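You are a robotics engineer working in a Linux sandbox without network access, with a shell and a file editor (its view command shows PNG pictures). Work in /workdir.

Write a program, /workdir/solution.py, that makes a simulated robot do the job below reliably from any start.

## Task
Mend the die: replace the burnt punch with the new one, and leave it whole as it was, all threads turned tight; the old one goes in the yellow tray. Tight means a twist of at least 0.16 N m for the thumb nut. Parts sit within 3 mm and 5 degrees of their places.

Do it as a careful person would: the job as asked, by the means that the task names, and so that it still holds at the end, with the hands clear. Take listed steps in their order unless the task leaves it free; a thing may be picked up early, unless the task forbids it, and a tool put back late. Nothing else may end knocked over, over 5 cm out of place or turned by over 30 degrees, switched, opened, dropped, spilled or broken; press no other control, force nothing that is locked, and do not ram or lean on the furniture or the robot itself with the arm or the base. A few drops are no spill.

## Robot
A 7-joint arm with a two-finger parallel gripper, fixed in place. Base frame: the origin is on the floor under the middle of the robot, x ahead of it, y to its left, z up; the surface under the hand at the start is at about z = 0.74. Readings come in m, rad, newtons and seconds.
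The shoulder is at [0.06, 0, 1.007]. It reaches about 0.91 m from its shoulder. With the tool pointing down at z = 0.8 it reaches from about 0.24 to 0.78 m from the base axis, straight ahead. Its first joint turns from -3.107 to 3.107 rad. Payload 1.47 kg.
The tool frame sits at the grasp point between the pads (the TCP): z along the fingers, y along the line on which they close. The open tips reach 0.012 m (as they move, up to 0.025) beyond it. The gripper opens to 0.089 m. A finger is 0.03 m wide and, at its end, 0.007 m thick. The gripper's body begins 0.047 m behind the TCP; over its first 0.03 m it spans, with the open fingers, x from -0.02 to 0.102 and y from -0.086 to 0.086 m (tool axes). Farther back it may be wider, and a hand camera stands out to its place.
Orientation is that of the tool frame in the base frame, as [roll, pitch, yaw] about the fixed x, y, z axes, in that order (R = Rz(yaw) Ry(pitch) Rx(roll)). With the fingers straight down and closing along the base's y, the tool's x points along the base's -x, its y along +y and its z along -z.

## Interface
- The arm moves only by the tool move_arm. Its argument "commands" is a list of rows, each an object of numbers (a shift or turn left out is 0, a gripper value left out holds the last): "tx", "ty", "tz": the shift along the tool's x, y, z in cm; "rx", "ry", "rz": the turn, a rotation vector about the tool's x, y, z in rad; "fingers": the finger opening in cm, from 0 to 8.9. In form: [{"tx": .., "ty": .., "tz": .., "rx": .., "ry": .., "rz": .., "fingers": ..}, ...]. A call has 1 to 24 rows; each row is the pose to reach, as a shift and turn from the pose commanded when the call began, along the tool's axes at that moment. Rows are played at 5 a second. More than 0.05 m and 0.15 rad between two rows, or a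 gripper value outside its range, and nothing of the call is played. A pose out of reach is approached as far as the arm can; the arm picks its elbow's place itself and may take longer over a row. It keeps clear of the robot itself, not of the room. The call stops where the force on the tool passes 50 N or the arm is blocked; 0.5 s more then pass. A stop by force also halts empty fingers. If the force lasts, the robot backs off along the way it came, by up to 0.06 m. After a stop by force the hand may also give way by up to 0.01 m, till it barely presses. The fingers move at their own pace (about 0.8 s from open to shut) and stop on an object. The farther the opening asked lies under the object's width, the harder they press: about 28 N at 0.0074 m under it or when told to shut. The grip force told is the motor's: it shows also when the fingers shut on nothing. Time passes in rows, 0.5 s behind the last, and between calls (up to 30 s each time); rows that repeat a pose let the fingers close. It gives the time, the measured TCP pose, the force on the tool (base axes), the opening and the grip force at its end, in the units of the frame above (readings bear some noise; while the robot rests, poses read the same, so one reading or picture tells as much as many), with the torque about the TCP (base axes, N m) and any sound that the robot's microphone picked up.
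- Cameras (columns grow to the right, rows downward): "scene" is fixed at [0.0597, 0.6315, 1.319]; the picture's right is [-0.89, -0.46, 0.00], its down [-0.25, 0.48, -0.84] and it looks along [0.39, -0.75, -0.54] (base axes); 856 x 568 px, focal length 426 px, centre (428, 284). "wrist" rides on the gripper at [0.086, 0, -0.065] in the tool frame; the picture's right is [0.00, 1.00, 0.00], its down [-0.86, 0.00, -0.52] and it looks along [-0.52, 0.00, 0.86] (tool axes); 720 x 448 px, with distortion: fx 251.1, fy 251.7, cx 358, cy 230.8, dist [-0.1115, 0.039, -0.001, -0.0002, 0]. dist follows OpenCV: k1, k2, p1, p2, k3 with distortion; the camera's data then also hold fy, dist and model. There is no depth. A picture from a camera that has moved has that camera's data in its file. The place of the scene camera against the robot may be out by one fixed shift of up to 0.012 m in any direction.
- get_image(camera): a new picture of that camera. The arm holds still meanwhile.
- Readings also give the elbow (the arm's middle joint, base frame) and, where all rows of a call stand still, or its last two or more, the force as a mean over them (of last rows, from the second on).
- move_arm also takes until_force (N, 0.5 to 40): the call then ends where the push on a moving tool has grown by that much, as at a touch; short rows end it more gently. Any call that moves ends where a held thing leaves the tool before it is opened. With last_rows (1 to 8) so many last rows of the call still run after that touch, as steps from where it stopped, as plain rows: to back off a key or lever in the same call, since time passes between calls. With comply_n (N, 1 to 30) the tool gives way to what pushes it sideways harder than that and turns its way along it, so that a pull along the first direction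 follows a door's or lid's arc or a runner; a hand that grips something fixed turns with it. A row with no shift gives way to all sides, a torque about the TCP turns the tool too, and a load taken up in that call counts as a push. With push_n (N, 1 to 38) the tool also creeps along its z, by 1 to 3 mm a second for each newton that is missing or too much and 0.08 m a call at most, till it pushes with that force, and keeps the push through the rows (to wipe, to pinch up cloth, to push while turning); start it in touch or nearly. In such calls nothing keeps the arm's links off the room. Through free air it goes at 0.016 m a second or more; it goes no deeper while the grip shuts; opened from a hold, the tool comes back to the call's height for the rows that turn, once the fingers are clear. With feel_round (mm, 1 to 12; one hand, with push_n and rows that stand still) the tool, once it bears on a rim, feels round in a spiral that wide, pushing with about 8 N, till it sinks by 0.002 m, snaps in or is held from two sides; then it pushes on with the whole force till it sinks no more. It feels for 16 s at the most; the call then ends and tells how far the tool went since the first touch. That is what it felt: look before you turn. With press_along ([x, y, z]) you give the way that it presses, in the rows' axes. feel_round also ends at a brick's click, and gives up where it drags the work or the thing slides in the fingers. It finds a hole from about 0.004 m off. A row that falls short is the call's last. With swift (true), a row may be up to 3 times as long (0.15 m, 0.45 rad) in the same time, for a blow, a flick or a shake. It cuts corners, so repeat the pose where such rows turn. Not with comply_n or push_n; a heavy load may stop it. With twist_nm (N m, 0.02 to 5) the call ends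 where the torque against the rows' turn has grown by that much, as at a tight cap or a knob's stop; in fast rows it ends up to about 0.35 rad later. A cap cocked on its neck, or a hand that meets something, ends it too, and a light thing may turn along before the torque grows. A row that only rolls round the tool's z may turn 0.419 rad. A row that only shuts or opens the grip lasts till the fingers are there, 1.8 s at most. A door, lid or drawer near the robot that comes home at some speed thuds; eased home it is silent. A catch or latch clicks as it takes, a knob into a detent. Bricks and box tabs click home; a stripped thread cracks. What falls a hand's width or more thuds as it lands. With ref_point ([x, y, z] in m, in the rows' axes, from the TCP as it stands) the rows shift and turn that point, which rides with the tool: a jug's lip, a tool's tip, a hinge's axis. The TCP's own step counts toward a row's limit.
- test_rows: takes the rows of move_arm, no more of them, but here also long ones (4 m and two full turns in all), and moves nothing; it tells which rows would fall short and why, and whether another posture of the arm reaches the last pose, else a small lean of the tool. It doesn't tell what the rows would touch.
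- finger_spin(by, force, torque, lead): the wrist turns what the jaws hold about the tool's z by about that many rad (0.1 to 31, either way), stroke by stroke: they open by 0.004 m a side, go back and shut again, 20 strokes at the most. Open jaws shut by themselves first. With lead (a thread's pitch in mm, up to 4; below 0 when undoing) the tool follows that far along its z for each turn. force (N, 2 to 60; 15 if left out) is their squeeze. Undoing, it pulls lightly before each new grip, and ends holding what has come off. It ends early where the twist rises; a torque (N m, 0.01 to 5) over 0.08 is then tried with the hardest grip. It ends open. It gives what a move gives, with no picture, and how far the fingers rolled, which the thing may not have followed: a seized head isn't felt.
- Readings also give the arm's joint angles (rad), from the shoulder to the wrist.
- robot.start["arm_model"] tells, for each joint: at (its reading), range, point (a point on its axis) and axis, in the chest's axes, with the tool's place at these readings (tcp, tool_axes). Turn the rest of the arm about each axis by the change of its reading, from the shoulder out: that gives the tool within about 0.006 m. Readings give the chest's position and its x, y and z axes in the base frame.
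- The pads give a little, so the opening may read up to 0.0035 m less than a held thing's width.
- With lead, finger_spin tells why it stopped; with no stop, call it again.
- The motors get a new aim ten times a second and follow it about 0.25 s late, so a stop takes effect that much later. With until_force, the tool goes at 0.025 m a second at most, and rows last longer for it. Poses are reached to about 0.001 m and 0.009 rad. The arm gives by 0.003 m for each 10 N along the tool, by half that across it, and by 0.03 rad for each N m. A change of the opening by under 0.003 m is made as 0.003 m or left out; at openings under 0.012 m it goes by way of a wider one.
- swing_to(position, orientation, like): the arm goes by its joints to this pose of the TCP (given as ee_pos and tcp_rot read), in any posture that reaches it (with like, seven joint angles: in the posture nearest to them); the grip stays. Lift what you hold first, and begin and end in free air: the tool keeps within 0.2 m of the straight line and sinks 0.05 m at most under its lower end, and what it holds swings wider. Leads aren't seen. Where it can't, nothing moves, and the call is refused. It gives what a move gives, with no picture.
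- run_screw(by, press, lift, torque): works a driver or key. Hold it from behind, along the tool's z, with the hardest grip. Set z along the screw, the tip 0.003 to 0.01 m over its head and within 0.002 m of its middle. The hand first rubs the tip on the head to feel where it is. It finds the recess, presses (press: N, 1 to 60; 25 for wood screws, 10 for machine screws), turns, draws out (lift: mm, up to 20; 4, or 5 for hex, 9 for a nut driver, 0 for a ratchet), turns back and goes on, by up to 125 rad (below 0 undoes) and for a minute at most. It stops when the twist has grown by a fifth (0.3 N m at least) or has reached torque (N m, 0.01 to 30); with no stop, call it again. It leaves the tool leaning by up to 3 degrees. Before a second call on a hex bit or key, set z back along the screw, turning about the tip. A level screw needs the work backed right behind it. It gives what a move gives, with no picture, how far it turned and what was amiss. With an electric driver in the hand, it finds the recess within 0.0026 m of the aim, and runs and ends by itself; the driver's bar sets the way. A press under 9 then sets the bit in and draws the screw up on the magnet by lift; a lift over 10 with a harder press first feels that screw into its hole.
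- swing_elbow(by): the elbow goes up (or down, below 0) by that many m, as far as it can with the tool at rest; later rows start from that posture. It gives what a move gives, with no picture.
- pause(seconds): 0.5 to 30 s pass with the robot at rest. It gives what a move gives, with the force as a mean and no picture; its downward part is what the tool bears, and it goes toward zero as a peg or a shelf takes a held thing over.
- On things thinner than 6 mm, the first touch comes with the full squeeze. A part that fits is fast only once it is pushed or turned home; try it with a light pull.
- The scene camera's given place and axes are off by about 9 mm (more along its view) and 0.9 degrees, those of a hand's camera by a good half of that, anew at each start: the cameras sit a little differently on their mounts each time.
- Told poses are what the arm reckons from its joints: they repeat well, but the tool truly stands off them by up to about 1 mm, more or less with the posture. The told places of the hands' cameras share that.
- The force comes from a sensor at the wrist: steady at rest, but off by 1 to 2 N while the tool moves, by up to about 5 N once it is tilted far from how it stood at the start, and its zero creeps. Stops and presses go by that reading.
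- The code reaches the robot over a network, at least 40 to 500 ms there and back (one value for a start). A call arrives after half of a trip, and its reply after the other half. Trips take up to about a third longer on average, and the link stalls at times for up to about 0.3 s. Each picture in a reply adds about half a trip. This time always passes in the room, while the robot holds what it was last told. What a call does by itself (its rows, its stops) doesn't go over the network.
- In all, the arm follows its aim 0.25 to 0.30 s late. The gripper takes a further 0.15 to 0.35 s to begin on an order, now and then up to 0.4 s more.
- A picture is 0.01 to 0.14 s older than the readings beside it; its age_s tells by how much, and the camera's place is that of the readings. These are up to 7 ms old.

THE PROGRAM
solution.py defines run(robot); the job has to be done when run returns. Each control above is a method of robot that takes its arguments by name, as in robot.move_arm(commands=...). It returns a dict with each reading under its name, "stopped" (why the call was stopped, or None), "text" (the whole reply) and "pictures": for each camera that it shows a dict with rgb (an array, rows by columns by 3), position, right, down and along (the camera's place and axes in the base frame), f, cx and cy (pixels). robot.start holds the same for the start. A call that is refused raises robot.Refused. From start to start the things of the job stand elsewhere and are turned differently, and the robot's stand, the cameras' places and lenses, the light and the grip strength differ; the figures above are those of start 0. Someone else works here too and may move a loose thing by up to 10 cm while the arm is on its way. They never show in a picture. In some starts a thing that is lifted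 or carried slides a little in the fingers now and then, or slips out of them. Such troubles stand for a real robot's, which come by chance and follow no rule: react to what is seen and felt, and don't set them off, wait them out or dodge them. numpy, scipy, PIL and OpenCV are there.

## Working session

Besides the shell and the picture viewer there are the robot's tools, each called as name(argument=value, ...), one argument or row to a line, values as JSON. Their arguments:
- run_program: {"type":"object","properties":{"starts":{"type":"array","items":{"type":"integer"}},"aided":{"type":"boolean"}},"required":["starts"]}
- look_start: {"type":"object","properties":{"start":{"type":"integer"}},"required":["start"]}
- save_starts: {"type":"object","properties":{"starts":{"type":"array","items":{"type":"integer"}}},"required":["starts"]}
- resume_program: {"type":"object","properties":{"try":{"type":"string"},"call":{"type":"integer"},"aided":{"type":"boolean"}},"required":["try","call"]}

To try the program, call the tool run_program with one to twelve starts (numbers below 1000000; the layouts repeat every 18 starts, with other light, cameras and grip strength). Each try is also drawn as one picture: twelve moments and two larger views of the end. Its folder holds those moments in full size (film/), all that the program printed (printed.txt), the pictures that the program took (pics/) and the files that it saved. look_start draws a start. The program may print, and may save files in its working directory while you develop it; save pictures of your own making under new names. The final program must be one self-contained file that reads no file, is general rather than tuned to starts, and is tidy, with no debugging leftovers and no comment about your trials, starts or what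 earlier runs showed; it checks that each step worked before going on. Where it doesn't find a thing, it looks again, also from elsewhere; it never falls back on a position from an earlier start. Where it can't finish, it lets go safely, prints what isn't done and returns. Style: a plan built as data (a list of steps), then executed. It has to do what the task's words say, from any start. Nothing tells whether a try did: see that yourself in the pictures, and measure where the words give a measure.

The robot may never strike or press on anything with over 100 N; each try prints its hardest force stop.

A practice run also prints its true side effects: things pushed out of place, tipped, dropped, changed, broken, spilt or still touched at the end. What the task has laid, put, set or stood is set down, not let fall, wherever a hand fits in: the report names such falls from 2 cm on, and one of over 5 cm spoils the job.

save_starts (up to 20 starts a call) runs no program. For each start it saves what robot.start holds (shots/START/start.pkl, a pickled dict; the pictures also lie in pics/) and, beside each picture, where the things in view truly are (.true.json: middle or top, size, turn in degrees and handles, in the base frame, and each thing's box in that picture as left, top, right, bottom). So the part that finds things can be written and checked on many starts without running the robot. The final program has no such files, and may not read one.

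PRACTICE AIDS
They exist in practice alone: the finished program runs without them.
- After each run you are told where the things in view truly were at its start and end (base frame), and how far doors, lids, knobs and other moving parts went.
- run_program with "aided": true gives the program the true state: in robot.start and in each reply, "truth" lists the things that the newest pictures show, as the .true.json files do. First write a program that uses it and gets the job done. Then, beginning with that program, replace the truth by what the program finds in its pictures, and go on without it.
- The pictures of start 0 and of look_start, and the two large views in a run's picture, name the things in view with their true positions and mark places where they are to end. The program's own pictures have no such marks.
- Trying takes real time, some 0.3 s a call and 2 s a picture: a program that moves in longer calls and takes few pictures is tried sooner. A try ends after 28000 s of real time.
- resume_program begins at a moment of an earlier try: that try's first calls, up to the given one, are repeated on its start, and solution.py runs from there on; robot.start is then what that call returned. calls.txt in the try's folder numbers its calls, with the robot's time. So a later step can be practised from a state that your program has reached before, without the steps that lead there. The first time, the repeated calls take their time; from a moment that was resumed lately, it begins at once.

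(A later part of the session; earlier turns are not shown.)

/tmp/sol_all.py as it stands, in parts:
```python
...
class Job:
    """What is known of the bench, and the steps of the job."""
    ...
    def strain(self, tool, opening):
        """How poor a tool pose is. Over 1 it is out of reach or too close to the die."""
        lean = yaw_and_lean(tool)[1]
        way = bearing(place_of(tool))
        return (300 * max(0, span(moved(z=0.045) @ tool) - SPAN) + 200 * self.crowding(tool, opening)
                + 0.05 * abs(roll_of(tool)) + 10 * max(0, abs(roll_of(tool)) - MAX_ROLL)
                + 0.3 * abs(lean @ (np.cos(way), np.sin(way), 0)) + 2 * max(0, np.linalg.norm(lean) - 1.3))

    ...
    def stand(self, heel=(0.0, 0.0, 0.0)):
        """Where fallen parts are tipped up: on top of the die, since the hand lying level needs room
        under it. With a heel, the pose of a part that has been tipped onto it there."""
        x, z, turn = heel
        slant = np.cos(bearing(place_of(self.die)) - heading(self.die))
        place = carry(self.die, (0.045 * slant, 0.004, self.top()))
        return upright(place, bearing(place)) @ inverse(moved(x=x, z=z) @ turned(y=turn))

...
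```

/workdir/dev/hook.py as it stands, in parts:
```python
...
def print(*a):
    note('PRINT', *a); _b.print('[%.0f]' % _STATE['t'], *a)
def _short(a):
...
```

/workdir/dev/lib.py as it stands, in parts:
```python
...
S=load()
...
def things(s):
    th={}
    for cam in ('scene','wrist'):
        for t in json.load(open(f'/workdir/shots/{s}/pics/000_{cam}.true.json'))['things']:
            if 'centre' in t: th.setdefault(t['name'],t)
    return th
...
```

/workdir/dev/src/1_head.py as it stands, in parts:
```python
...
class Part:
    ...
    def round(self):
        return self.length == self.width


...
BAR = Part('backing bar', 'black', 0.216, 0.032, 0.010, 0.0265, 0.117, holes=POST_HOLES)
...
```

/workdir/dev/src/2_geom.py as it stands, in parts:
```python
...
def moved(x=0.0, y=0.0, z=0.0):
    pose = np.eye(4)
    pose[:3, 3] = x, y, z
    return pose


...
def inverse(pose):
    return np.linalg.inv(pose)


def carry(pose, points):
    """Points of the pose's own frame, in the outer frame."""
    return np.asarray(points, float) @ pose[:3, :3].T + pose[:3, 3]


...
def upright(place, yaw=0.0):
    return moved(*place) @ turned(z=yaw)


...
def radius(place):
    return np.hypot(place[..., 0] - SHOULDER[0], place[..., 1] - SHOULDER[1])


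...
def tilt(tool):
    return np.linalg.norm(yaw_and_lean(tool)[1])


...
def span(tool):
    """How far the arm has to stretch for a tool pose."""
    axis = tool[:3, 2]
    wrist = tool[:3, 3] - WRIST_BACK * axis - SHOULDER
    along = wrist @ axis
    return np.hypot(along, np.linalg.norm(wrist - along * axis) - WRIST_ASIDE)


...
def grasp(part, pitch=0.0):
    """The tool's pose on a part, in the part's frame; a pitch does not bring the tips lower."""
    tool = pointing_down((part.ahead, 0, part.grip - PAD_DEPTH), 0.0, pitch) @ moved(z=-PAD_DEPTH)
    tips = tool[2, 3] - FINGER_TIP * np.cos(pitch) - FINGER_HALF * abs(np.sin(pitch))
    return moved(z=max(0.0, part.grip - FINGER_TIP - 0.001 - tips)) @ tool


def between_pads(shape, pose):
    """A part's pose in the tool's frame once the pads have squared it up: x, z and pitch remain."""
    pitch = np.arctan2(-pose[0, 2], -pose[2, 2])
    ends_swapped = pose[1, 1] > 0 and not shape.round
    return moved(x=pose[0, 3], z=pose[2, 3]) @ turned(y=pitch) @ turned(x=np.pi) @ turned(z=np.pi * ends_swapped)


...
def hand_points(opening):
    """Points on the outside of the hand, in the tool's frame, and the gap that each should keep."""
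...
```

```bash
cd /workdir/dev; cat t.py; echo ------; cat lib.py; echo ------; cat hook.py; echo -----; cat drop.py; echo ----; cat build.sh; echo ----; cat planA.py
```

```text
from lib import *
for s in (0,2,5,8,9,12,13,15):
  for extra in (0,0.015):
    th=things(s); c=np.array(th['blue top plate']['centre']); c[:2]+=extra*(c[:2]-[0.06,0])/S.radius(c)
    j=S.Job.__new__(S.Job); j.bench=0.74; j.failed=[]; j.socket=-S.SOCKET
    j.die=S.upright((c[0],c[1],0.74),np.radians(90 if c[1]>0 else 45))
    out=[]
    for fitted,shape in (({S.PLATE,S.BAR},S.NUT_ON_RIM),({S.PLATE,S.BAR},S.NUT_ON_FACE),(set(),S.LYING_PUNCH)):
        j.fitted=fitted
        pose=j.stand()@S.moved(x=0.004)
        t=j.best_hold(S.Sighting(shape,pose),np.arange(-0.25,0.06,0.05),[j.stand(shape.heel)])
        if t is None: out.append('None'); continue
        ih=S.between_pads(shape,S.inverse(t)@pose); lv=j.stand(shape.heel)@S.inverse(ih)
        out.append('lean %.0f roll %.1f strain %.2f / %.2f crowd %.1f'%(np.degrees(S.tilt(lv)),S.roll_of(t),j.strain(t,shape.width+0.018),j.strain(lv,shape.width+0.018),1000*j.crowding(lv,shape.width+0.018)))
    print(s,extra,round(S.radius(c),3),out)
------
import glob,os,sys,json,pickle,numpy as np,cv2
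np.set_printoptions(precision=4,suppress=True,linewidth=200)
def load():
    ns={'__name__':'sol'}; import types; m=types.ModuleType('sol'); sys.modules['sol']=m
    src=''.join(open(f).read() for f in sorted(glob.glob('/workdir/dev/src/*.py')))
    open('/tmp/sol_all.py','w').write(src)
    exec(compile(src,'/tmp/sol_all.py','exec'),m.__dict__); return m
S=load()
def tool_of(r):
    T=S.moved(*r['ee_pos']); T[:3,:3]=S.Rotation.from_euler('xyz',r['tcp_rot']).as_matrix(); return T
def start(s): return pickle.load(open(f'/workdir/shots/{s}/start.pkl','rb'))
def told_mount(st): return S.inverse(tool_of(st))@S.told_camera(st['pictures']['wrist'])
def things(s):
    th={}
    for cam in ('scene','wrist'):
        for t in json.load(open(f'/workdir/shots/{s}/pics/000_{cam}.true.json'))['things']:
            if 'centre' in t: th.setdefault(t['name'],t)
    return th
import re
class Run:
    def __init__(s,name):
        s.dir=glob.glob(f'/workdir/runs/{name}*')[0] if not os.path.isdir(f'/workdir/runs/{name}') else f'/workdir/runs/{name}'
        s.log=pickle.load(open(s.dir+'/log.pkl','rb')); s.txt=open(s.dir+('/notes.txt' if os.path.exists(s.dir+'/notes.txt') else '/printed.txt')).read()
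        st=s.log[0][2]; s.told=S.inverse(tool_of(st))@S.told_camera(st['pictures']['wrist']) if st['pictures'] else None
        m=re.search(r'calib \[([^\]]*)\]',s.txt); s.mount=s.told
        if m:
            x=np.array(m.group(1).split(),float)/1000; s.mount=s.told@S.moved(*x[:3])@S.turned(*x[3:6])
            s.nuts=np.array(eval(re.search(r'(\[\[.*\]\]) gap',s.txt).group(1))); s.bench=s.nuts[0,2]-0.16
        s.pics=[i for i,l in enumerate(s.log) if l[2]['pictures']]
    def reading(s,i):
        while 'opening' not in s.log[i][2]: i-=1
        return s.log[i][2]
    def picture(s,i):
        p=dict(s.log[i][2]['pictures']['wrist']); p['rgb']=cv2.imdecode(p['rgb'],1); return p
    def bgr(s,i): return s.picture(i)['rgb'][:,:,::-1].copy()
    def view(s,i): return S.View(s.picture(i),s.told,s.mount,s.reading(i)['opening'])
    def truth(s,i,name): return [t for t in s.log[i][2].get('truth',[]) if t['name']==name and 'centre' in t]
def overlay(run,i,part,pose,size=50,scale=5):
    v=run.view(i); im=run.bgr(i); c=v.project(S.carry(pose,(0,0,part.height))).astype(int)
    x0,y0=c[0]-size,c[1]-size; im=cv2.copyMakeBorder(im,200,200,200,200,0)[y0+200:y0+200+2*size,x0+200:x0+200+2*size]
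    im=cv2.resize(im,None,fx=scale,fy=scale,interpolation=cv2.INTER_CUBIC)
    pts,_=S.outline(part,S.carry(S.inverse(pose),S.place_of(v.camera)))[:2]
    for p in v.project(S.carry(pose,pts)): cv2.circle(im,tuple(np.rint((p-[x0,y0]+.5)*scale-.5).astype(int)),1,(0,0,255),-1)
    cv2.putText(im,'%s #%d'%(run.dir.split('/')[-1],i),(3,14),0,0.45,(0,255,255)); return im
def sheet(ims,cols,out):
    h=max(i.shape[0] for i in ims); w=max(i.shape[1] for i in ims)
    ims=[cv2.copyMakeBorder(i,0,h-i.shape[0],0,w-i.shape[1],0) for i in ims]
    while len(ims)%cols: ims.append(ims[0]*0)
    cv2.imwrite('/workdir/v/'+out,np.vstack([np.hstack(ims[i:i+cols]) for i in range(0,len(ims),cols)]))
def pics(run,idx,cols=3,scale=0.8,out='p.png'):
    ims=[]
    for i in idx:
        im=cv2.resize(run.bgr(i),None,fx=scale,fy=scale,interpolation=cv2.INTER_AREA); cv2.putText(im,'#%d'%i,(3,16),0,0.6,(0,255,255),2); ims.append(im)
    sheet(ims,cols,out)
def calls(r,a,b,text=False):
    for i in range(a,min(b,len(r.log))):
        n,kw,k=r.log[i]
        if n=='get_image': print(i,'pic'); continue
        rows=kw.get('commands',[]); last=rows[-1] if rows else {}
        print(i,n,len(rows),'last',np.round([last.get(x,0) for x in('tx','ty','tz','rx','ry','rz')],2),{a:b for a,b in kw.items() if a!='commands'},'t',k['time'],k['ee_pos'],k['tcp_rot'],'F',k['ft_force'],'op',k['opening'],k['joint angles'],(k['stopped'] or '')[:60])
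        if text: print('      ',' | '.join(l for l in k['text'].split('\n') if not l.startswith(('chest','elbow','time','ee_pos','tcp_rot','ft_f','wrist_t','opening','finger_f','joint a'))))
def job_for(r,i=None):
    j=S.Job.__new__(S.Job); j.bench=getattr(r,'bench',0.74); j.fitted=set(); j.last={}; j.socket=-S.SOCKET
    if hasattr(r,'nuts'): j.set_die(list(r.nuts))
    return j
def crop(r,i,P,size=40,scale=3,text=''):
    c=r.view(i).project(np.array(P)).astype(int); im=cv2.copyMakeBorder(r.bgr(i),300,300,300,300,0)
    c=np.clip(c,-200,900); im=cv2.resize(im[c[1]+300-size:c[1]+300+size,c[0]+300-size:c[0]+300+size],None,fx=scale,fy=scale,interpolation=cv2.INTER_CUBIC)
    cv2.putText(im,'%s #%d'%(r.dir.split('start')[-1],i),(3,14),0,0.45,(0,255,255)); cv2.putText(im,text,(3,30),0,0.45,(0,255,255)); return im
------


# ======== development hook (not part of the final program)
import pickle as _pickle, time as _time, builtins as _b
_LOG = []
_NOTES = open('notes.txt', 'w')
import warnings; warnings.simplefilter('ignore')
np.set_printoptions(linewidth=250, suppress=True)
_STATE = {'t': 0.0, 'job': None}
def note(*a):
    _b.print('[%4.0f #%d]' % (_STATE['t'], len(_LOG)), *a, file=_NOTES, flush=True)
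def print(*a):
    note('PRINT', *a); _b.print('[%.0f]' % _STATE['t'], *a)
def _short(a):
    if isinstance(a, Part): return a.name + ('(face)' if a.hub else '(side)' if a.grip == 0.0265 and not a.seat else '')
    if isinstance(a, Sighting): return '<%s %s %.2f>' % (_short(a.shape), _short(a.pose), a.score)
    if isinstance(a, np.ndarray) and a.shape == (4, 4):
        return '%s/%s' % (np.round(a[:3, 3], 4), np.round(np.degrees(Rotation.from_matrix(a[:3, :3]).as_euler('xyz')), 1))
    if isinstance(a, (float, np.floating)): return '%.4f' % a
    if isinstance(a, list): return '[' + ', '.join(_short(x) for x in a[:2]) + ']'
    if isinstance(a, (bool, np.bool_, str, type(None))): return str(a)
    return '.'
def _trace(cls, name, extra=None, args=1):
    f = cls.__dict__[name]
    def g(self, *a, **k):
        r = f(self, *a, **k)
        note('  ', name, *[_short(x) for x in a if not isinstance(x, View)][:args], '->', _short(r), extra(self) if extra else '')
        return r
    setattr(cls, name, g)
def _truth_in_hand(job):
    part = job.arm.held; out = ''
    for t in _LOG[-1][2].get('truth', []):
        if 'centre' in t and part.name.split()[-1] in t['name']:
            c = carry(inverse(job.arm.pose), t['centre']) - carry(job.in_hand, (0, 0, part.height / 2))
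            if np.linalg.norm(c) < 0.03: out += ' TRUE off %s tilt %s' % (np.round(c * 1000, 1), t.get('tilt'))
    return out
_trace(Job, 'sight'); _trace(Job, 'find'); _trace(Job, 'best_hold'); _trace(Job, 'drag'); _trace(Job, 'touch'); _trace(Job, 'in_tray', args=0)
_trace(Job, 'free_place', lambda j: {p.name: np.round(carry(inverse(j.die), place_of(b))[:2], 3).tolist() for p, b in j.berth.items()})
_trace(Job, 'bring', lambda j: _short(j.in_hand), 0)
_trace(Job, 'release', lambda j: 'z %.4f' % j.arm.pose[2, 3], 0); _trace(Job, 'nut_is_fast', args=0)
_trace(Job, 'locate_hub', args=0); _trace(Job, 'tip_up', lambda j: np.round(j.arm.joints, 2)); _trace(Arm, 'unwind', lambda a: np.round(a.joints, 2))
_roll = Arm.roll
def _r(self, angle, place, rate=0.41, **o):
    r = _roll(self, angle, place, rate, **o)
    if r or rate < 0.1: note('     roll %.2f' % angle, r, 'twist %.2f' % self.twist, 'j7', self.joints[6])
    return r
Arm.roll = _r
_attempt = attempt
def attempt(job, name, *a):
    _STATE['job'] = job; _STATE['step'] = name; note('==', name); r = _attempt(job, name, *a)
    if name.startswith('calib') and r:
        m = inverse(job.told_mount) @ job.mount
        note('calib', np.round(np.r_[place_of(m), rotvec(m)] * 1000, 2), np.round([carry(job.home(n), (0, 0, HEAD)) for n in (RIGHT_NUT, LEFT_NUT)], 4).tolist(), 'gap')
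    return r
class _Spy:
    def __init__(self, robot):
        self._r = robot; self.start = robot.start; self.Refused = robot.Refused
        self._keep('start', {}, robot.start)
    def _keep(self, name, kw, r):
        k = {a: b for a, b in r.items() if a != 'pictures'}
        k['pictures'] = {c: {a: (b if a != 'rgb' else cv2.imencode('.png', b)[1]) for a, b in p.items()} for c, p in (r.get('pictures') or {}).items() if c == 'wrist'}
        _LOG.append((name, kw, k))
        _STATE['t'] = r.get('time', _STATE['t'])
        if r.get('stopped') and not any(w in str(r['stopped']) for w in ('grew', 'grown', 'as was asked')): note('STOP', r['stopped'], r['ee_pos'])
        if 'heard' in r.get('text', ''): note('HEARD', [l for l in r['text'].split('\n') if 'heard' in l])
    def __getattr__(self, name):
        f = getattr(self._r, name)
        def call(**kw):
            if name == 'move_arm' and 'DROP' in globals(): return DROP(self, f, kw)
            try: r = f(**kw)
            except self.Refused as e:
                note('REFUSED', name, e); raise
            self._keep(name, kw, r); return r
        return call
_run = run
def run(robot):
    t = _time.time()
    try:
        _run(_Spy(robot))
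    finally:
        _pickle.dump(_LOG, open('log.pkl', 'wb'))
        note('real time %.0f' % (_time.time() - t))
_fit = fit
def fit(view, part, guess, free, reach=0.004):
    r = _fit(view, part, guess, free, reach)
    import sys
    if sys._getframe(2).f_code.co_name == 'side_up': note('      side fit', _short(part), '%.2f' % r[1])
    return r
_look = Job.look
def _l(self, picture=None):
    v = _look(self, picture)
    odd = ['%s %s tilt %s' % (t['name'], np.round(carry(inverse(self.die), t['centre']), 3), t.get('tilt')) for t in _LOG[-1][2].get('truth', [])
           if 'centre' in t and abs(t.get('tilt') or 0) > 3 and t['name'].split()[-1] in ('nut', 'punch', 'plate', 'bar') and self.die is not None]
    if odd and odd != _STATE.get('odd'): note('      TRUE', odd)
    _STATE['odd'] = odd
    return v
Job.look = _l
-----


# ======== development only: drops held parts on purpose, to practise the recovery
_D = {'rng': None, 'done': set(), 'left': None, 'key': None}
def DROP(spy, f, kw):
    job, step = _STATE['job'], _STATE.get('step')
    def real(**k):
        r = f(**k); spy._keep('move_arm', k, r); return r
    if _D['rng'] is None:
        _D['rng'] = np.random.default_rng(int(np.sum(spy.start['pictures']['wrist']['rgb']) % 100003) + DROP_SEED)
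    held = job.arm.held
    rows = kw['commands']
    if held is None or held in job.fitted or step in _D['done'] or 'fingers' in rows[0] or kw.get('until_force') in (4, 8) or 'twist_nm' in kw or 'tight' in step:
        return real(**kw)
    if _D['key'] != step:
        _D['key'] = step
        chance = [p for word, p in DROP_CHANCE.items() if word in step]
        if not chance or _D['rng'].random() > chance[0]:
            _D['done'].add(step); return real(**kw)
        _D['left'] = int(_D['rng'].integers(*DROP_ROWS))
    if _D['left'] >= len(rows):
        _D['left'] -= len(rows); return real(**kw)
    k = _D['left']; _D['done'].add(step)
    cut = [dict(r) for r in rows[:k + 3]]
    for r in cut[k:]: r['fingers'] = 100 * held.width + 1.2
    real(**dict(kw, commands=cut))
    real(commands=[{'fingers': 100 * held.width + 1.2}] * 3)
    r = real(commands=[{'fingers': 0}] * 2)
    note('DROPPED', held.name, 'die frame', np.round(carry(inverse(job.die), r['ee_pos']), 3), 'opening', r['opening'])
    return dict(r, stopped='stopped: test')
----
#!/bin/bash
# build.sh [extra line] [drop|-] [plan file]
cd /workdir; cat dev/src/*.py > solution.py; [ -n "$1" ] && echo "$1" >> solution.py; [ -n "$3" ] && cat dev/$3 >> solution.py; cat dev/hook.py >> solution.py; [ "$2" = drop ] && cat dev/drop.py >> solution.py; python -m py_compile solution.py && wc -l solution.py
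----

def _flip_test(job):
    part = RIGHT_NUT
    seen = job.find(part); 
    if not seen.shape.heel: seen = replace(seen, shape=replace(NUT, heel=NUT_ON_FACE.heel, ahead=0.006))
    job.take(part, seen, job.best_hold(seen, np.arange(-0.25, 0.06, 0.05), [job.stand(seen.shape.heel)]))
    job.tip_up(seen.shape)
    job.dropped.add(part)
PLAN = PLAN[:4] + [PLAN[5], ('flip', _flip_test), ('start the right thumb nut', Job.start_nut, RIGHT_NUT)]
```

```bash
cd /workdir/dev; python t.py; cat lay.py | head -30; nproc
```

```text
0 0 0.601 ['lean 79 roll 0.0 strain 0.00 / 0.14 crowd 0.0', 'lean 76 roll 0.0 strain 0.00 / 0.04 crowd 0.0', 'lean 86 roll 0.0 strain 0.96 / 0.40 crowd 0.0']
0 0.015 0.616 ['lean 81 roll 0.0 strain 0.00 / 0.24 crowd 0.0', 'lean 79 roll 0.0 strain 0.00 / 0.14 crowd 0.0', 'lean 86 roll 0.0 strain 0.96 / 0.40 crowd 0.0']
2 0 0.6 ['lean 79 roll 0.0 strain 0.00 / 0.16 crowd 0.1', 'lean 76 roll 0.0 strain 0.00 / 0.04 crowd 0.0', 'lean 83 roll 0.0 strain 0.89 / 0.30 crowd 0.0']
2 0.015 0.615 ['lean 81 roll 0.0 strain 0.00 / 0.96 crowd 3.6', 'lean 81 roll 0.0 strain 0.00 / 0.24 crowd 0.0', 'lean 83 roll 0.0 strain 0.89 / 0.30 crowd 0.0']
5 0 0.675 ['None', 'lean 90 roll 0.0 strain 0.00 / 0.54 crowd 0.0', 'lean 83 roll 0.0 strain 0.20 / 0.30 crowd 0.0']
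5 0.015 0.69 ['None', 'lean 93 roll 0.0 strain 0.00 / 0.64 crowd 0.0', 'lean 83 roll 0.0 strain 0.20 / 0.30 crowd 0.0']
8 0 0.57 ['lean 76 roll 0.0 strain 0.00 / 0.04 crowd 0.0', 'lean 76 roll 0.0 strain 0.00 / 0.04 crowd 0.0', 'lean 74 roll 0.0 strain 0.00 / 0.00 crowd 0.0']
8 0.015 0.585 ['lean 76 roll 0.0 strain 0.00 / 0.04 crowd 0.0', 'lean 76 roll 0.0 strain 0.00 / 0.04 crowd 0.0', 'lean 74 roll 0.0 strain 0.00 / 0.00 crowd 0.0']
9 0 0.619 ['lean 79 roll 0.0 strain 0.00 / 0.14 crowd 0.0', 'lean 79 roll 0.0 strain 0.00 / 0.14 crowd 0.0', 'lean 74 roll 0.0 strain 0.00 / 0.00 crowd 0.0']
9 0.015 0.634 ['lean 84 roll 0.0 strain 0.00 / 0.34 crowd 0.0', 'lean 81 roll 0.0 strain 0.00 / 0.24 crowd 0.0', 'lean 74 roll 0.0 strain 0.00 / 0.00 crowd 0.0']
12 0 0.557 ['lean 76 roll 0.0 strain 0.00 / 0.04 crowd 0.0', 'lean 76 roll 0.0 strain 0.00 / 0.04 crowd 0.0', 'lean 86 roll 0.0 strain 0.19 / 0.40 crowd 0.0']
12 0.015 0.572 ['lean 76 roll 0.0 strain 0.00 / 0.04 crowd 0.0', 'lean 76 roll 0.0 strain 0.00 / 0.04 crowd 0.0', 'lean 86 roll 0.0 strain 0.19 / 0.40 crowd 0.0']
13 0 0.666 ['None', 'None', 'None']
13 0.015 0.681 ['None', 'None', 'None']
15 0 0.684 ['None', 'lean 93 roll 0.0 strain 0.00 / 0.97 crowd 1.7', 'lean 86 roll 0.0 strain 0.52 / 0.40 crowd 0.0']
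15 0.015 0.699 ['None', 'None', 'lean 86 roll 0.0 strain 0.52 / 0.40 crowd 0.0']
import json,pickle,numpy as np
for s in range(18):
    th={}
    for cam in ('scene','wrist'):
        for t in json.load(open(f'shots/{s}/pics/000_{cam}.true.json'))['things']:
            if 'centre' in t: th.setdefault(t['name'],t)
    st=pickle.load(open(f'shots/{s}/start.pkl','rb'))
    d=th['blue top plate']; c=np.array(d['centre'][:2]); y=np.radians(d['yaw'])
    U=-np.array([np.cos(y),np.sin(y)]); V=np.array([-U[1],U[0]])
    def rel(n):
        if n not in th: return n+' ?'
        p=np.array(th[n]['centre'][:2]); return '%s (%.2f,%.2f) r%.2f'%(n[:8],(p-c)@U,(p-c)@V,np.hypot(p[0]-.06,p[1]))
    w=st['pictures']['wrist']
    print(s,'die',c,d['yaw'],'r%.2f az%.0f'%(np.hypot(c[0]-.06,c[1]),np.degrees(np.arctan2(c[1],c[0]-.06))),'|',rel('new punch'),'|',rel('yellow tray'),'|',rel('tape measure'),'|',rel('leaflet'),'| ee',st['ee_pos'],'cam',np.round(np.array(w['position'])-st['ee_pos'],4),np.round(w['along'],3),w['cx'],w['cy'])
print(th['leaflet'] if 'leaflet' in th else '', list(th))
2
```

```bash
cd /workdir; python dev/lay.py | cut -c1-190
```

```text
0 die [ 0.601 -0.262] -135.0 r0.60 az-26 | new punc (-0.20,-0.04) r0.61 | yellow tray ? | tape mea (-0.22,0.20) r0.37 | leaflet ? | ee [0.312, -0.3427, 1.0919] cam [-0.0861 -0.0002  0.0644] 
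1 die [0.71 0.04] -90.0 r0.65 az4 | new punc (-0.20,-0.07) r0.74 | yellow t (0.22,0.06) r0.64 | tape mea (-0.22,0.20) r0.48 | leaflet ? | ee [0.4289, 0.0623, 1.0817] cam [-0.0861 -0.0002  0.
2 die [0.61 0.24] -90.0 r0.60 az24 | new punc (-0.24,0.11) r0.44 | yellow tray ? | tape measure ? | leaflet ? | ee [0.1971, 0.2991, 1.0883] cam [-0.0864  0.0002  0.0645] [ 0.518  0.    -0.85
3 die [0.66 0.19] -90.0 r0.63 az18 | new punc (-0.21,0.12) r0.48 | yellow tray ? | tape mea (-0.22,0.20) r0.40 | leaflet ? | ee [0.3776, 0.1058, 1.1416] cam [-0.0863  0.      0.0642] [ 0.52 
4 die [0.71 0.04] -90.0 r0.65 az4 | new punc (-0.20,0.12) r0.56 | yellow tray ? | tape mea (-0.22,0.20) r0.48 | leaflet ? | ee [0.4203, 0.0875, 1.103] cam [-0.0862  0.      0.0649] [ 0.516 -
5 die [ 0.601 -0.403] -135.0 r0.67 az-37 | new punc (-0.17,-0.09) r0.77 | yellow tray ? | tape mea (-0.22,0.20) r0.48 | leaflet ? | ee [0.0965, -0.4212, 1.0552] cam [-0.0863  0.0003  0.0644]
6 die [ 0.601 -0.403] -135.0 r0.67 az-37 | new punc (-0.10,0.09) r0.58 | yellow tray ? | tape mea (-0.22,0.20) r0.48 | leaflet ? | ee [0.255, -0.2857, 1.1327] cam [-0.0861 -0.0001  0.064 ] [
7 die [0.66 0.14] -90.0 r0.62 az13 | new punc (-0.23,0.11) r0.50 | yellow tray ? | tape measure ? | leaflet ? | ee [0.3343, 0.2419, 1.1292] cam [-0.0867  0.0002  0.0642] [ 0.518  0.    -0.85
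8 die [ 0.495 -0.368] -135.0 r0.57 az-40 | new punch ? | yellow tray ? | tape measure ? | leaflet ? | ee [0.4047, 0.04, 1.101] cam [-0.0864  0.0002  0.0647] [ 0.517 -0.003 -0.856] 358.0 230.
9 die [ 0.53  -0.403] -135.0 r0.62 az-41 | new punc (-0.23,-0.04) r0.69 | yellow tray ? | tape mea (-0.22,0.20) r0.45 | leaflet ? | ee [0.3679, -0.2808, 1.1185] cam [-0.0868  0.      0.0646]
10 die [0.71 0.14] -90.0 r0.66 az12 | new punc (-0.23,-0.07) r0.73 | yellow tray ? | tape mea (-0.22,0.20) r0.46 | leaflet ? | ee [0.4468, -0.0914, 1.0532] cam [-0.0863  0.      0.0647] [ 0.
11 die [0.61 0.24] -90.0 r0.60 az24 | new punch ? | yellow tray ? | tape measure ? | leaflet ? | ee [0.188, 0.368, 1.0976] cam [-0.0864 -0.0002  0.0642] [ 0.518  0.003 -0.855] 358.0 230.8
12 die [0.61 0.09] -90.0 r0.56 az9 | new punc (0.06,0.13) r0.45 | yellow t (0.24,0.07) r0.58 | tape measure ? | leaflet ? | ee [0.4731, 0.2478, 1.0993] cam [-0.0867 -0.0004  0.0646] [ 0.517 
13 die [0.66 0.29] -90.0 r0.67 az26 | new punc (-0.21,-0.01) r0.62 | yellow tray ? | tape measure ? | leaflet ? | ee [0.3395, 0.4117, 1.1234] cam [-0.0858  0.0002  0.0645] [ 0.517 -0.002 -0.
14 die [ 0.601 -0.403] -135.0 r0.67 az-37 | new punc (-0.20,-0.05) r0.72 | yellow tray ? | tape mea (-0.22,0.20) r0.48 | leaflet ? | ee [0.3866, -0.1776, 1.0522] cam [-0.086   0.0004  0.0644
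15 die [ 0.636 -0.368] -135.0 r0.68 az-33 | new punc (-0.24,0.06) r0.61 | yellow tray ? | tape mea (-0.22,0.20) r0.47 | leaflet ? | ee [0.3939, -0.0893, 1.0868] cam [-0.086  -0.0003  0.0648]
16 die [ 0.601 -0.332] -135.0 r0.63 az-32 | new punch ? | yellow tray ? | tape mea (-0.22,0.20) r0.42 | leaflet ? | ee [0.1735, -0.3139, 1.084] cam [-0.0863 -0.0001  0.0646] [ 0.517  0.001 -
17 die [0.61 0.24] -90.0 r0.60 az24 | new punc (-0.05,0.06) r0.53 | yellow tray ? | tape mea (-0.22,0.20) r0.35 | leaflet ? | ee [0.4238, -0.1076, 1.0583] cam [-0.086   0.      0.0645] [ 0.5
 ['flange pilot', 'punch plate', 'black backing bar', 'blue top plate', 'silver punch', 'new punch', 'die anvil', 'die spring', 'thumb nut', 'burnt punch', 'tape measure', 'green solenoid va
```

```bash
cd /workdir/dev; cat > t.py <<'E'
from lib import *
def worst(j,tool,opening):
    points,gaps=S.hand_points(opening); local=np.abs(S.carry(S.inverse(j.die)@tool,points))
    boxes = {'base':(0, 0.125, 0.04, 0.03), 'pp':(0, 0.108, 0.024, S.PUNCH_PLATE_TOP),'head':(S.SOCKET, 0.009, 0.009, S.BAR.seat), 'post':(S.POST, 0.012, 0.012, S.DIE_TOP if S.PLATE in j.fitted else S.STUD_TOP)}
    for layer in j.fitted & {S.BAR,S.PLATE}: boxes[layer.name]=(0, layer.length / 2, layer.width / 2, layer.seat + layer.height)
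    best=(-1,)
    for n,(x,*half) in boxes.items():
        outside=np.abs(local-(x,0,0))-half
        gap=np.linalg.norm(np.maximum(outside,0),axis=1)+np.minimum(outside.max(1),0)
        k=np.argmax(gaps-gap)
        if (gaps-gap)[k]>best[0]: best=((gaps-gap)[k],n,np.round(points[k]*1000).astype(int).tolist(),round(gap[k]*1000,1))
    return best[1:]
for s in (0,2,5,13,15):
  for extra in (0.015,):
    th=things(s); c=np.array(th['blue top plate']['centre']); c[:2]+=extra*(c[:2]-[0.06,0])/S.radius(c)
    j=S.Job.__new__(S.Job); j.bench=0.74; j.failed=[]; j.socket=-S.SOCKET
    j.die=S.upright((c[0],c[1],0.74),np.radians(90 if c[1]>0 else 45))
    for fitted,shape in (({S.PLATE,S.BAR},S.NUT_ON_RIM),({S.PLATE,S.BAR},S.NUT_ON_FACE),(set(),S.LYING_PUNCH)):
        j.fitted=fitted
        pose=j.stand()@S.moved(x=0.004); op=shape.width+0.018
        for pitch in (-0.2,-0.1,0.0,0.05):
            t=pose@S.grasp(shape,pitch); ih=S.between_pads(shape,S.inverse(t)@pose); lv=j.stand(shape.heel)@S.inverse(ih)
            print(s,S._short(shape) if 0 else shape.name[-4:]+str(shape.height),pitch,'pick %.2f'%j.strain(t,op),worst(j,t,op),'| level lean %.0f strain %.2f span %.3f'%(np.degrees(S.tilt(lv)),j.strain(lv,op),S.span(S.moved(z=0.045)@lv)),worst(j,lv,op))
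E
python t.py
```

```text
0  nut0.016 -0.2 pick 0.54 ('top plate', [15, -25, 23], np.float64(2.8)) | level lean 79 strain 0.14 span 0.358 ('top plate', [-20, 75, -47], np.float64(17.7))
0  nut0.016 -0.1 pick 0.00 ('top plate', [15, -25, 23], np.float64(2.9)) | level lean 84 strain 0.83 span 0.370 ('top plate', [-20, 75, -47], np.float64(11.5))
0  nut0.016 0.0 pick 0.00 ('top plate', [-15, -25, 23], np.float64(3.9)) | level lean 90 strain 1.85 span 0.360 ('top plate', [-20, 75, -47], np.float64(7.5))
0  nut0.016 0.05 pick 0.00 ('top plate', [-15, -25, 23], np.float64(3.1)) | level lean 93 strain 2.21 span 0.356 ('top plate', [-15, 65, -30], np.float64(2.6))
0  nut0.014 -0.2 pick 0.00 ('top plate', [15, -25, 23], np.float64(3.3)) | level lean 79 strain 0.14 span 0.348 ('top plate', [-15, -25, 23], np.float64(6.4))
0  nut0.014 -0.1 pick 0.00 ('top plate', [15, -25, 23], np.float64(3.4)) | level lean 84 strain 0.34 span 0.360 ('top plate', [-15, 65, -30], np.float64(13.1))
0  nut0.014 0.0 pick 0.00 ('top plate', [-15, -25, 23], np.float64(4.4)) | level lean 90 strain 1.02 span 0.351 ('top plate', [-15, 65, -30], np.float64(8.0))
0  nut0.014 0.05 pick 0.00 ('top plate', [-15, -25, 23], np.float64(3.6)) | level lean 93 strain 1.61 span 0.347 ('top plate', [-15, 65, -30], np.float64(5.6))
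0 unch0.011 -0.2 pick 1.31 ('post', [15, -60, -30], np.float64(3.9)) | level lean 72 strain 0.00 span 0.349 ('post', [-15, 60, -30], np.float64(24.0))
0 unch0.011 -0.1 pick 1.14 ('post', [15, -60, -30], np.float64(4.7)) | level lean 77 strain 0.10 span 0.357 ('post', [-5, 72, -47], np.float64(25.6))
0 unch0.011 0.0 pick 1.01 ('head', [15, -28, 24], np.float64(-5.1)) | level lean 83 strain 0.30 span 0.368 ('post', [-5, 72, -47], np.float64(24.5))
0 unch0.011 0.05 pick 0.96 ('head', [15, -28, 24], np.float64(-4.8)) | level lean 86 strain 0.40 span 0.363 ('post', [-5, 72, -47], np.float64(24.5))
2  nut0.016 -0.2 pick 0.97 ('top plate', [15, -25, 23], np.float64(2.8)) | level lean 79 strain 0.16 span 0.359 ('top plate', [-20, 75, -47], np.float64(13.9))
2  nut0.016 -0.1 pick 0.00 ('top plate', [15, -25, 23], np.float64(2.9)) | level lean 84 strain 1.77 span 0.371 ('top plate', [-20, 75, -47], np.float64(6.9))
2  nut0.016 0.0 pick 0.00 ('top plate', [-15, -25, 23], np.float64(3.9)) | level lean 90 strain 3.34 span 0.362 ('top plate', [-20, 75, -47], np.float64(0.0))
2  nut0.016 0.05 pick 0.00 ('top plate', [-15, -25, 23], np.float64(3.1)) | level lean 93 strain 3.63 span 0.358 ('top plate', [-20, 75, -47], np.float64(-1.0))
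2  nut0.014 -0.2 pick 0.17 ('top plate', [15, -25, 23], np.float64(3.3)) | level lean 79 strain 0.14 span 0.350 ('top plate', [-20, 75, -47], np.float64(19.9))
2  nut0.014 -0.1 pick 0.00 ('top plate', [15, -25, 23], np.float64(3.4)) | level lean 84 strain 0.42 span 0.362 ('top plate', [-20, 75, -47], np.float64(13.6))
2  nut0.014 0.0 pick 0.00 ('top plate', [-15, -25, 23], np.float64(4.4)) | level lean 90 strain 1.57 span 0.352 ('top plate', [-20, 75, -47], np.float64(8.8))
2  nut0.014 0.05 pick 0.00 ('top plate', [-15, -25, 23], np.float64(3.6)) | level lean 93 strain 1.92 span 0.349 ('top plate', [-20, 75, -47], np.float64(7.6))
2 unch0.011 -0.2 pick 1.31 ('post', [15, -60, -30], np.float64(3.9)) | level lean 72 strain 0.00 span 0.351 ('post', [-20, 72, -47], np.float64(21.3))
2 unch0.011 -0.1 pick 1.14 ('post', [15, -60, -30], np.float64(4.7)) | level lean 77 strain 0.10 span 0.358 ('post', [-5, 72, -47], np.float64(18.9))
2 unch0.011 0.0 pick 0.89 ('post', [15, -60, -30], np.float64(6.0)) | level lean 83 strain 0.30 span 0.369 ('post', [-5, 72, -47], np.float64(17.3))
2 unch0.011 0.05 pick 0.82 ('head', [15, -20, 24], np.float64(-4.1)) | level lean 86 strain 0.40 span 0.364 ('post', [-5, 72, -47], np.float64(17.3))
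5  nut0.016 -0.2 pick 20.35 ('top plate', [15, -25, 23], np.float64(2.8)) | level lean 79 strain 0.14 span 0.426 ('top plate', [-15, -25, 23], np.float64(4.4))
5  nut0.016 -0.1 pick 12.07 ('top plate', [15, -25, 23], np.float64(2.9)) | level lean 84 strain 0.34 span 0.437 ('top plate', [-15, 50, -15], np.float64(8.4))
5  nut0.016 0.0 pick 3.79 ('top plate', [-15, -25, 23], np.float64(3.9)) | level lean 90 strain 1.00 span 0.429 ('top plate', [-15, 50, -15], np.float64(5.0))
5  nut0.016 0.05 pick 0.00 ('top plate', [-15, -25, 23], np.float64(3.1)) | level lean 93 strain 1.43 span 0.426 ('top plate', [-15, 50, -15], np.float64(3.4))
5  nut0.014 -0.2 pick 19.53 ('top plate', [15, -25, 23], np.float64(3.3)) | level lean 79 strain 0.14 span 0.416 ('top plate', [-15, -25, 23], np.float64(6.4))
5  nut0.014 -0.1 pick 11.26 ('top plate', [15, -25, 23], np.float64(3.4)) | level lean 84 strain 0.34 span 0.427 ('top plate', [-15, 25, 0], np.float64(8.9))
5  nut0.014 0.0 pick 2.97 ('top plate', [-15, -25, 23], np.float64(4.4)) | level lean 90 strain 0.54 span 0.420 ('top plate', [-15, 50, -15], np.float64(9.8))
5  nut0.014 0.05 pick 0.00 ('top plate', [-15, -25, 23], np.float64(3.6)) | level lean 93 strain 0.64 span 0.416 ('top plate', [-15, 50, -15], np.float64(8.1))
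5 unch0.011 -0.2 pick 15.03 ('post', [15, -60, -30], np.float64(7.5)) | level lean 72 strain 0.00 span 0.418 ('head', [-15, -28, 24], np.float64(15.3))
5 unch0.011 -0.1 pick 6.60 ('post', [15, -60, -30], np.float64(8.1)) | level lean 77 strain 0.10 span 0.424 ('head', [-15, -28, 24], np.float64(15.2))
5 unch0.011 0.0 pick 0.20 ('post', [15, -60, -30], np.float64(9.4)) | level lean 83 strain 0.30 span 0.434 ('head', [-15, -28, 24], np.float64(15.4))
5 unch0.011 0.05 pick 0.06 ('post', [15, -60, -30], np.float64(10.2)) | level lean 86 strain 0.40 span 0.432 ('head', [-15, 34, 0], np.float64(19.5))
13  nut0.016 -0.2 pick 20.34 ('top plate', [15, -25, 23], np.float64(2.8)) | level lean 79 strain 0.44 span 0.426 ('post', [-20, 75, -47], np.float64(12.5))
13  nut0.016 -0.1 pick 12.07 ('top plate', [15, -25, 23], np.float64(2.9)) | level lean 84 strain 1.82 span 0.437 ('top plate', [-20, 75, -47], np.float64(6.6))
13  nut0.016 0.0 pick 3.78 ('top plate', [-15, -25, 23], np.float64(3.9)) | level lean 90 strain 3.34 span 0.429 ('top plate', [-20, 75, -47], np.float64(-0.0))
13  nut0.016 0.05 pick 0.00 ('top plate', [-15, -25, 23], np.float64(3.1)) | level lean 93 strain 4.09 span 0.426 ('top plate', [-20, 75, -47], np.float64(-3.2))
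13  nut0.014 -0.2 pick 19.52 ('top plate', [15, -25, 23], np.float64(3.3)) | level lean 79 strain 0.14 span 0.416 ('top plate', [-20, 75, -47], np.float64(17.7))
13  nut0.014 -0.1 pick 11.25 ('top plate', [15, -25, 23], np.float64(3.4)) | level lean 84 strain 0.95 span 0.427 ('top plate', [-20, 75, -47], np.float64(11.0))
13  nut0.014 0.0 pick 2.97 ('top plate', [-15, -25, 23], np.float64(4.4)) | level lean 90 strain 2.27 span 0.420 ('top plate', [-20, 75, -47], np.float64(5.3))
13  nut0.014 0.05 pick 0.00 ('top plate', [-15, -25, 23], np.float64(3.6)) | level lean 93 strain 2.64 span 0.416 ('top plate', [-20, 75, -47], np.float64(4.0))
13 unch0.011 -0.2 pick 15.76 ('head', [15, -20, 24], np.float64(-6.6)) | level lean 72 strain 0.00 span 0.418 ('post', [-20, 72, -47], np.float64(17.8))
13 unch0.011 -0.1 pick 7.30 ('head', [15, -20, 24], np.float64(-5.9)) | level lean 77 strain 0.10 span 0.424 ('post', [-5, 72, -47], np.float64(16.0))
13 unch0.011 0.0 pick 1.07 ('head', [15, -20, 24], np.float64(-5.3)) | level lean 83 strain 0.30 span 0.434 ('post', [-5, 72, -47], np.float64(14.0))
13 unch0.011 0.05 pick 1.02 ('head', [15, -20, 24], np.float64(-5.1)) | level lean 86 strain 0.40 span 0.432 ('post', [-5, 72, -47], np.float64(14.0))
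15  nut0.016 -0.2 pick 23.26 ('top plate', [15, -25, 23], np.float64(2.8)) | level lean 79 strain 0.14 span 0.436 ('top plate', [-15, -25, 23], np.float64(4.4))
15  nut0.016 -0.1 pick 14.99 ('top plate', [15, -25, 23], np.float64(2.9)) | level lean 84 strain 0.34 span 0.446 ('top plate', [-15, 50, -15], np.float64(8.4))
15  nut0.016 0.0 pick 6.70 ('top plate', [-15, -25, 23], np.float64(3.9)) | level lean 90 strain 1.29 span 0.440 ('top plate', [-15, 65, -30], np.float64(6.7))
15  nut0.016 0.05 pick 2.57 ('top plate', [-15, -25, 23], np.float64(3.1)) | level lean 93 strain 1.82 span 0.436 ('top plate', [-15, 65, -30], np.float64(4.5))
15  nut0.014 -0.2 pick 22.44 ('top plate', [15, -25, 23], np.float64(3.3)) | level lean 79 strain 0.14 span 0.426 ('top plate', [-15, -25, 23], np.float64(6.4))
15  nut0.014 -0.1 pick 14.17 ('top plate', [15, -25, 23], np.float64(3.4)) | level lean 84 strain 0.34 span 0.437 ('top plate', [-15, 50, -15], np.float64(11.2))
15  nut0.014 0.0 pick 5.88 ('top plate', [-15, -25, 23], np.float64(4.4)) | level lean 90 strain 0.54 span 0.430 ('top plate', [-15, 50, -15], np.float64(7.5))
15  nut0.014 0.05 pick 1.75 ('top plate', [-15, -25, 23], np.float64(3.6)) | level lean 93 strain 0.97 span 0.426 ('top plate', [-15, 50, -15], np.float64(5.7))
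15 unch0.011 -0.2 pick 18.65 ('post', [15, -60, -30], np.float64(4.2)) | level lean 72 strain 0.00 span 0.428 ('head', [-15, -28, 24], np.float64(15.1))
15 unch0.011 -0.1 pick 10.11 ('post', [15, -60, -30], np.float64(5.3)) | level lean 77 strain 0.10 span 0.434 ('head', [-15, -28, 24], np.float64(15.1))
15 unch0.011 0.0 pick 1.48 ('post', [15, -60, -30], np.float64(7.0)) | level lean 83 strain 0.30 span 0.444 ('head', [-15, -28, 24], np.float64(15.3))
15 unch0.011 0.05 pick 0.52 ('post', [15, -60, -30], np.float64(7.9)) | level lean 86 strain 0.40 span 0.442 ('head', [-15, -28, 24], np.float64(15.6))
```

```bash
cd /workdir/dev; cp -r src old/src_v4; ./build.sh "" - planA.py
```

```text
1382 solution.py
```

run_program(
  starts=[13,15,2,12],
  aided=true,
)

```text
start 13: the program ran to its end; ended at 347 s after 165 calls; force stops 0; side effects: none; picture: runs/023_start13/film.png
truly, at the start (base frame, m): flange pilot middle [0.66, 0.29, 0.775], turned -90.0 degrees; punch plate middle [0.66, 0.29, 0.832], turned -90.0 degrees; black backing bar middle [0.66, 0.29, 0.862], turned -90.0 degrees; blue top plate middle [0.66, 0.29, 0.874], turned -90.0 degrees; silver punch middle [0.66, 0.336, 0.828], turned -90.0 degrees; new punch middle [0.671, 0.076, 0.769], turned 135.0 degrees; die anvil middle [0.66, 0.336, 0.771], turned -90.0 degrees; die spring middle [0.66, 0.378, 0.797], turned -90.0 degrees; die anvil middle [0.66, 0.244, 0.771], turned -90.0 degrees; die spring middle [0.66, 0.202, 0.797], turned -90.0 degrees; thumb nut middle [0.66, 0.378, 0.891], turned -90.0 degrees; thumb nut middle [0.66, 0.202, 0.891], turned -90.0 degrees; burnt punch middle [0.66, 0.244, 0.828], turned -90.0 degrees; yellow tray top [0.647, 0.573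, 0.744], turned -105.0 degrees
truly, at the end (base frame, m): flange pilot middle [0.66, 0.29, 0.775], turned -90.0 degrees; punch plate middle [0.66, 0.29, 0.832], turned -90.0 degrees; black backing bar middle [0.66, 0.29, 0.862], turned -90.0 degrees; blue top plate middle [0.66, 0.29, 0.874], turned -90.0 degrees; silver punch middle [0.66, 0.336, 0.828], turned -90.0 degrees; new punch middle [0.671, 0.076, 0.769], turned 135.0 degrees; die anvil middle [0.66, 0.336, 0.771], turned -90.0 degrees; die spring middle [0.66, 0.378, 0.797], turned -90.0 degrees; die anvil middle [0.66, 0.244, 0.771], turned -90.0 degrees; die spring middle [0.66, 0.202, 0.797], turned -90.0 degrees; thumb nut middle [0.66, 0.378, 0.891], turned -90.0 degrees; thumb nut middle [0.66, 0.202, 0.898], turned 1.0 degrees; burnt punch middle [0.66, 0.244, 0.828], turned -90.0 degrees; yellow tray top [0.647, 0.573, 0.744], turned -105.0 degrees; leaflet middle [0.919, 0.295, 0.873], turned -99.0 degrees; tape measure middle [0.46, 0.07, 0.773], turned -91.0 degrees
[344] The die is mended.

start 15: the program ran to its end; ended at 371 s after 168 calls; force stops 0; side effects: none; picture: runs/023_start15/film.png
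truly, at the start (base frame, m): flange pilot middle [0.636, -0.368, 0.775], turned -135.0 degrees; punch plate middle [0.636, -0.368, 0.832], turned -135.0 degrees; black backing bar middle [0.636, -0.368, 0.862], turned -135.0 degrees; blue top plate middle [0.636, -0.368, 0.874], turned -135.0 degrees; silver punch middle [0.669, -0.335, 0.828], turned -135.0 degrees; new punch middle [0.423, -0.492, 0.769], turned 71.0 degrees; die anvil middle [0.669, -0.335, 0.771], turned -135.0 degrees; die spring middle [0.699, -0.306, 0.797], turned -135.0 degrees; die anvil middle [0.604, -0.4, 0.771], turned -135.0 degrees; die spring middle [0.574, -0.43, 0.797], turned -135.0 degrees; thumb nut middle [0.699, -0.306, 0.891], turned -135.0 degrees; thumb nut middle [0.574, -0.43, 0.891], turned -135.0 degrees; burnt punch middle [0.604, -0.4, 0.828], turned -135.0 degrees; yellow tray top [0.745, -0.148, 0.744], turned -159.0 degrees; tape measure middle [0.339, -0.382, 0.773], turned -136.0 degrees
truly, at the end (base frame, m): flange pilot middle [0.636, -0.368, 0.775], turned -135.0 degrees; punch plate middle [0.636, -0.368, 0.832], turned -135.0 degrees; black backing bar middle [0.636, -0.368, 0.862], turned -135.0 degrees; blue top plate middle [0.636, -0.368, 0.874], turned -135.0 degrees; silver punch middle [0.669, -0.335, 0.828], turned -135.0 degrees; new punch middle [0.423, -0.492, 0.769], turned 71.0 degrees; die anvil middle [0.669, -0.335, 0.771], turned -135.0 degrees; die spring middle [0.699, -0.306, 0.797], turned -135.0 degrees; die anvil middle [0.604, -0.4, 0.771], turned -135.0 degrees; die spring middle [0.574, -0.43, 0.797], turned -135.0 degrees; thumb nut middle [0.699, -0.306, 0.891], turned -135.0 degrees; thumb nut middle [0.574, -0.43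, 0.898], turned -58.0 degrees; burnt punch middle [0.604, -0.4, 0.828], turned -135.0 degrees; yellow tray top [0.745, -0.148, 0.744], turned -159.0 degrees; leaflet middle [0.7, -0.562, 0.873], turned -141.0 degrees; tape measure middle [0.339, -0.382, 0.773], turned -136.0 degrees
[368] The die is mended.

start 2: the program ran to its end; ended at 384 s after 166 calls; force stops 0; side effects: none; picture: runs/023_start2/film.png
truly, at the start (base frame, m): flange pilot middle [0.61, 0.24, 0.775], turned -90.0 degrees; punch plate middle [0.61, 0.24, 0.832], turned -90.0 degrees; black backing bar middle [0.61, 0.24, 0.862], turned -90.0 degrees; blue top plate middle [0.61, 0.24, 0.874], turned -90.0 degrees; silver punch middle [0.61, 0.286, 0.828], turned -90.0 degrees; new punch middle [0.497, -0.005, 0.769], turned -99.0 degrees; die anvil middle [0.61, 0.286, 0.771], turned -90.0 degrees; die spring middle [0.61, 0.328, 0.797], turned -90.0 degrees; die anvil middle [0.61, 0.194, 0.771], turned -90.0 degrees; die spring middle [0.61, 0.152, 0.797], turned -90.0 degrees; thumb nut middle [0.61, 0.328, 0.891], turned -90.0 degrees; thumb nut middle [0.61, 0.152, 0.891], turned -90.0 degrees; burnt punch middle [0.61, 0.194, 0.828], turned -90.0 degrees; yellow tray top [0.598, 0.518, 0.744], turned -64.0 degrees
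truly, at the end (base frame, m): flange pilot middle [0.61, 0.24, 0.775], turned -90.0 degrees; punch plate middle [0.61, 0.24, 0.832], turned -90.0 degrees; black backing bar middle [0.61, 0.24, 0.862], turned -90.0 degrees; blue top plate middle [0.61, 0.24, 0.874], turned -90.0 degrees; silver punch middle [0.61, 0.286, 0.828], turned -90.0 degrees; new punch middle [0.497, -0.005, 0.769], turned -99.0 degrees; die anvil middle [0.61, 0.286, 0.771], turned -90.0 degrees; die spring middle [0.61, 0.328, 0.797], turned -90.0 degrees; die anvil middle [0.61, 0.194, 0.771], turned -90.0 degrees; die spring middle [0.61, 0.152, 0.797], turned -90.0 degrees; thumb nut middle [0.61, 0.328, 0.891], turned -90.0 degrees; thumb nut middle [0.61, 0.152, 0.898], turned -63.0 degrees; burnt punch middle [0.61, 0.194, 0.828], turned -90.0 degrees; yellow tray top [0.598, 0.518, 0.744], turned -64.0 degrees; tape measure middle [0.41, 0.02, 0.773], turned -91.0 degrees; leaflet middle [0.85, 0.335, 0.873], turned -84.0 degrees
[380] The die is mended.

start 12: the program ran to its end; ended at 417 s after 178 calls; force stops 0; side effects: none; picture: runs/023_start12/film.png
truly, at the start (base frame, m): flange pilot middle [0.61, 0.09, 0.775], turned -90.0 degrees; punch plate middle [0.61, 0.09, 0.832], turned -90.0 degrees; black backing bar middle [0.61, 0.09, 0.862], turned -90.0 degrees; blue top plate middle [0.61, 0.09, 0.874], turned -90.0 degrees; silver punch middle [0.61, 0.136, 0.828], turned -90.0 degrees; new punch middle [0.482, 0.154, 0.769], turned 135.0 degrees; die anvil middle [0.61, 0.136, 0.771], turned -90.0 degrees; die spring middle [0.61, 0.178, 0.797], turned -90.0 degrees; die anvil middle [0.61, 0.044, 0.771], turned -90.0 degrees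; die spring middle [0.61, 0.002, 0.797], turned -90.0 degrees; thumb nut middle [0.61, 0.178, 0.891], turned -90.0 degrees; thumb nut middle [0.61, 0.002, 0.891], turned -90.0 degrees; burnt punch middle [0.61, 0.044, 0.828], turned -90.0 degrees; yellow tray top [0.543, 0.329, 0.744], turned -86.0 degrees; yellow tray middle [0.543, 0.329, 0.757], turned -86.0 degrees
truly, at the end (base frame, m): flange pilot middle [0.61, 0.09, 0.775], turned -90.0 degrees; punch plate middle [0.61, 0.09, 0.832], turned -90.0 degrees; black backing bar middle [0.61, 0.09, 0.862], turned -90.0 degrees; blue top plate middle [0.61, 0.09, 0.874], turned -90.0 degrees; silver punch middle [0.61, 0.136, 0.828], turned -90.0 degrees; new punch middle [0.482, 0.154, 0.769], turned 135.0 degrees; die anvil middle [0.61, 0.136, 0.771], turned -90.0 degrees; die spring middle [0.61, 0.178, 0.797], turned -90.0 degrees; die anvil middle [0.61, 0.044, 0.771], turned -90.0 degrees; die spring middle [0.61, 0.002, 0.797], turned -90.0 degrees; thumb nut middle [0.61, 0.178, 0.891], turned -90.0 degrees; thumb nut middle [0.61, 0.002, 0.898], turned -6.0 degrees; burnt punch middle [0.61, 0.044, 0.828], turned -90.0 degrees; yellow tray top [0.543, 0.329, 0.744], turned -86.0 degrees; tape measure middle [0.41, -0.13, 0.773], turned -91.0 degrees; leaflet middle [0.885, 0.212, 0.873], turned -84.0 degrees
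[413] The die is mended.
```

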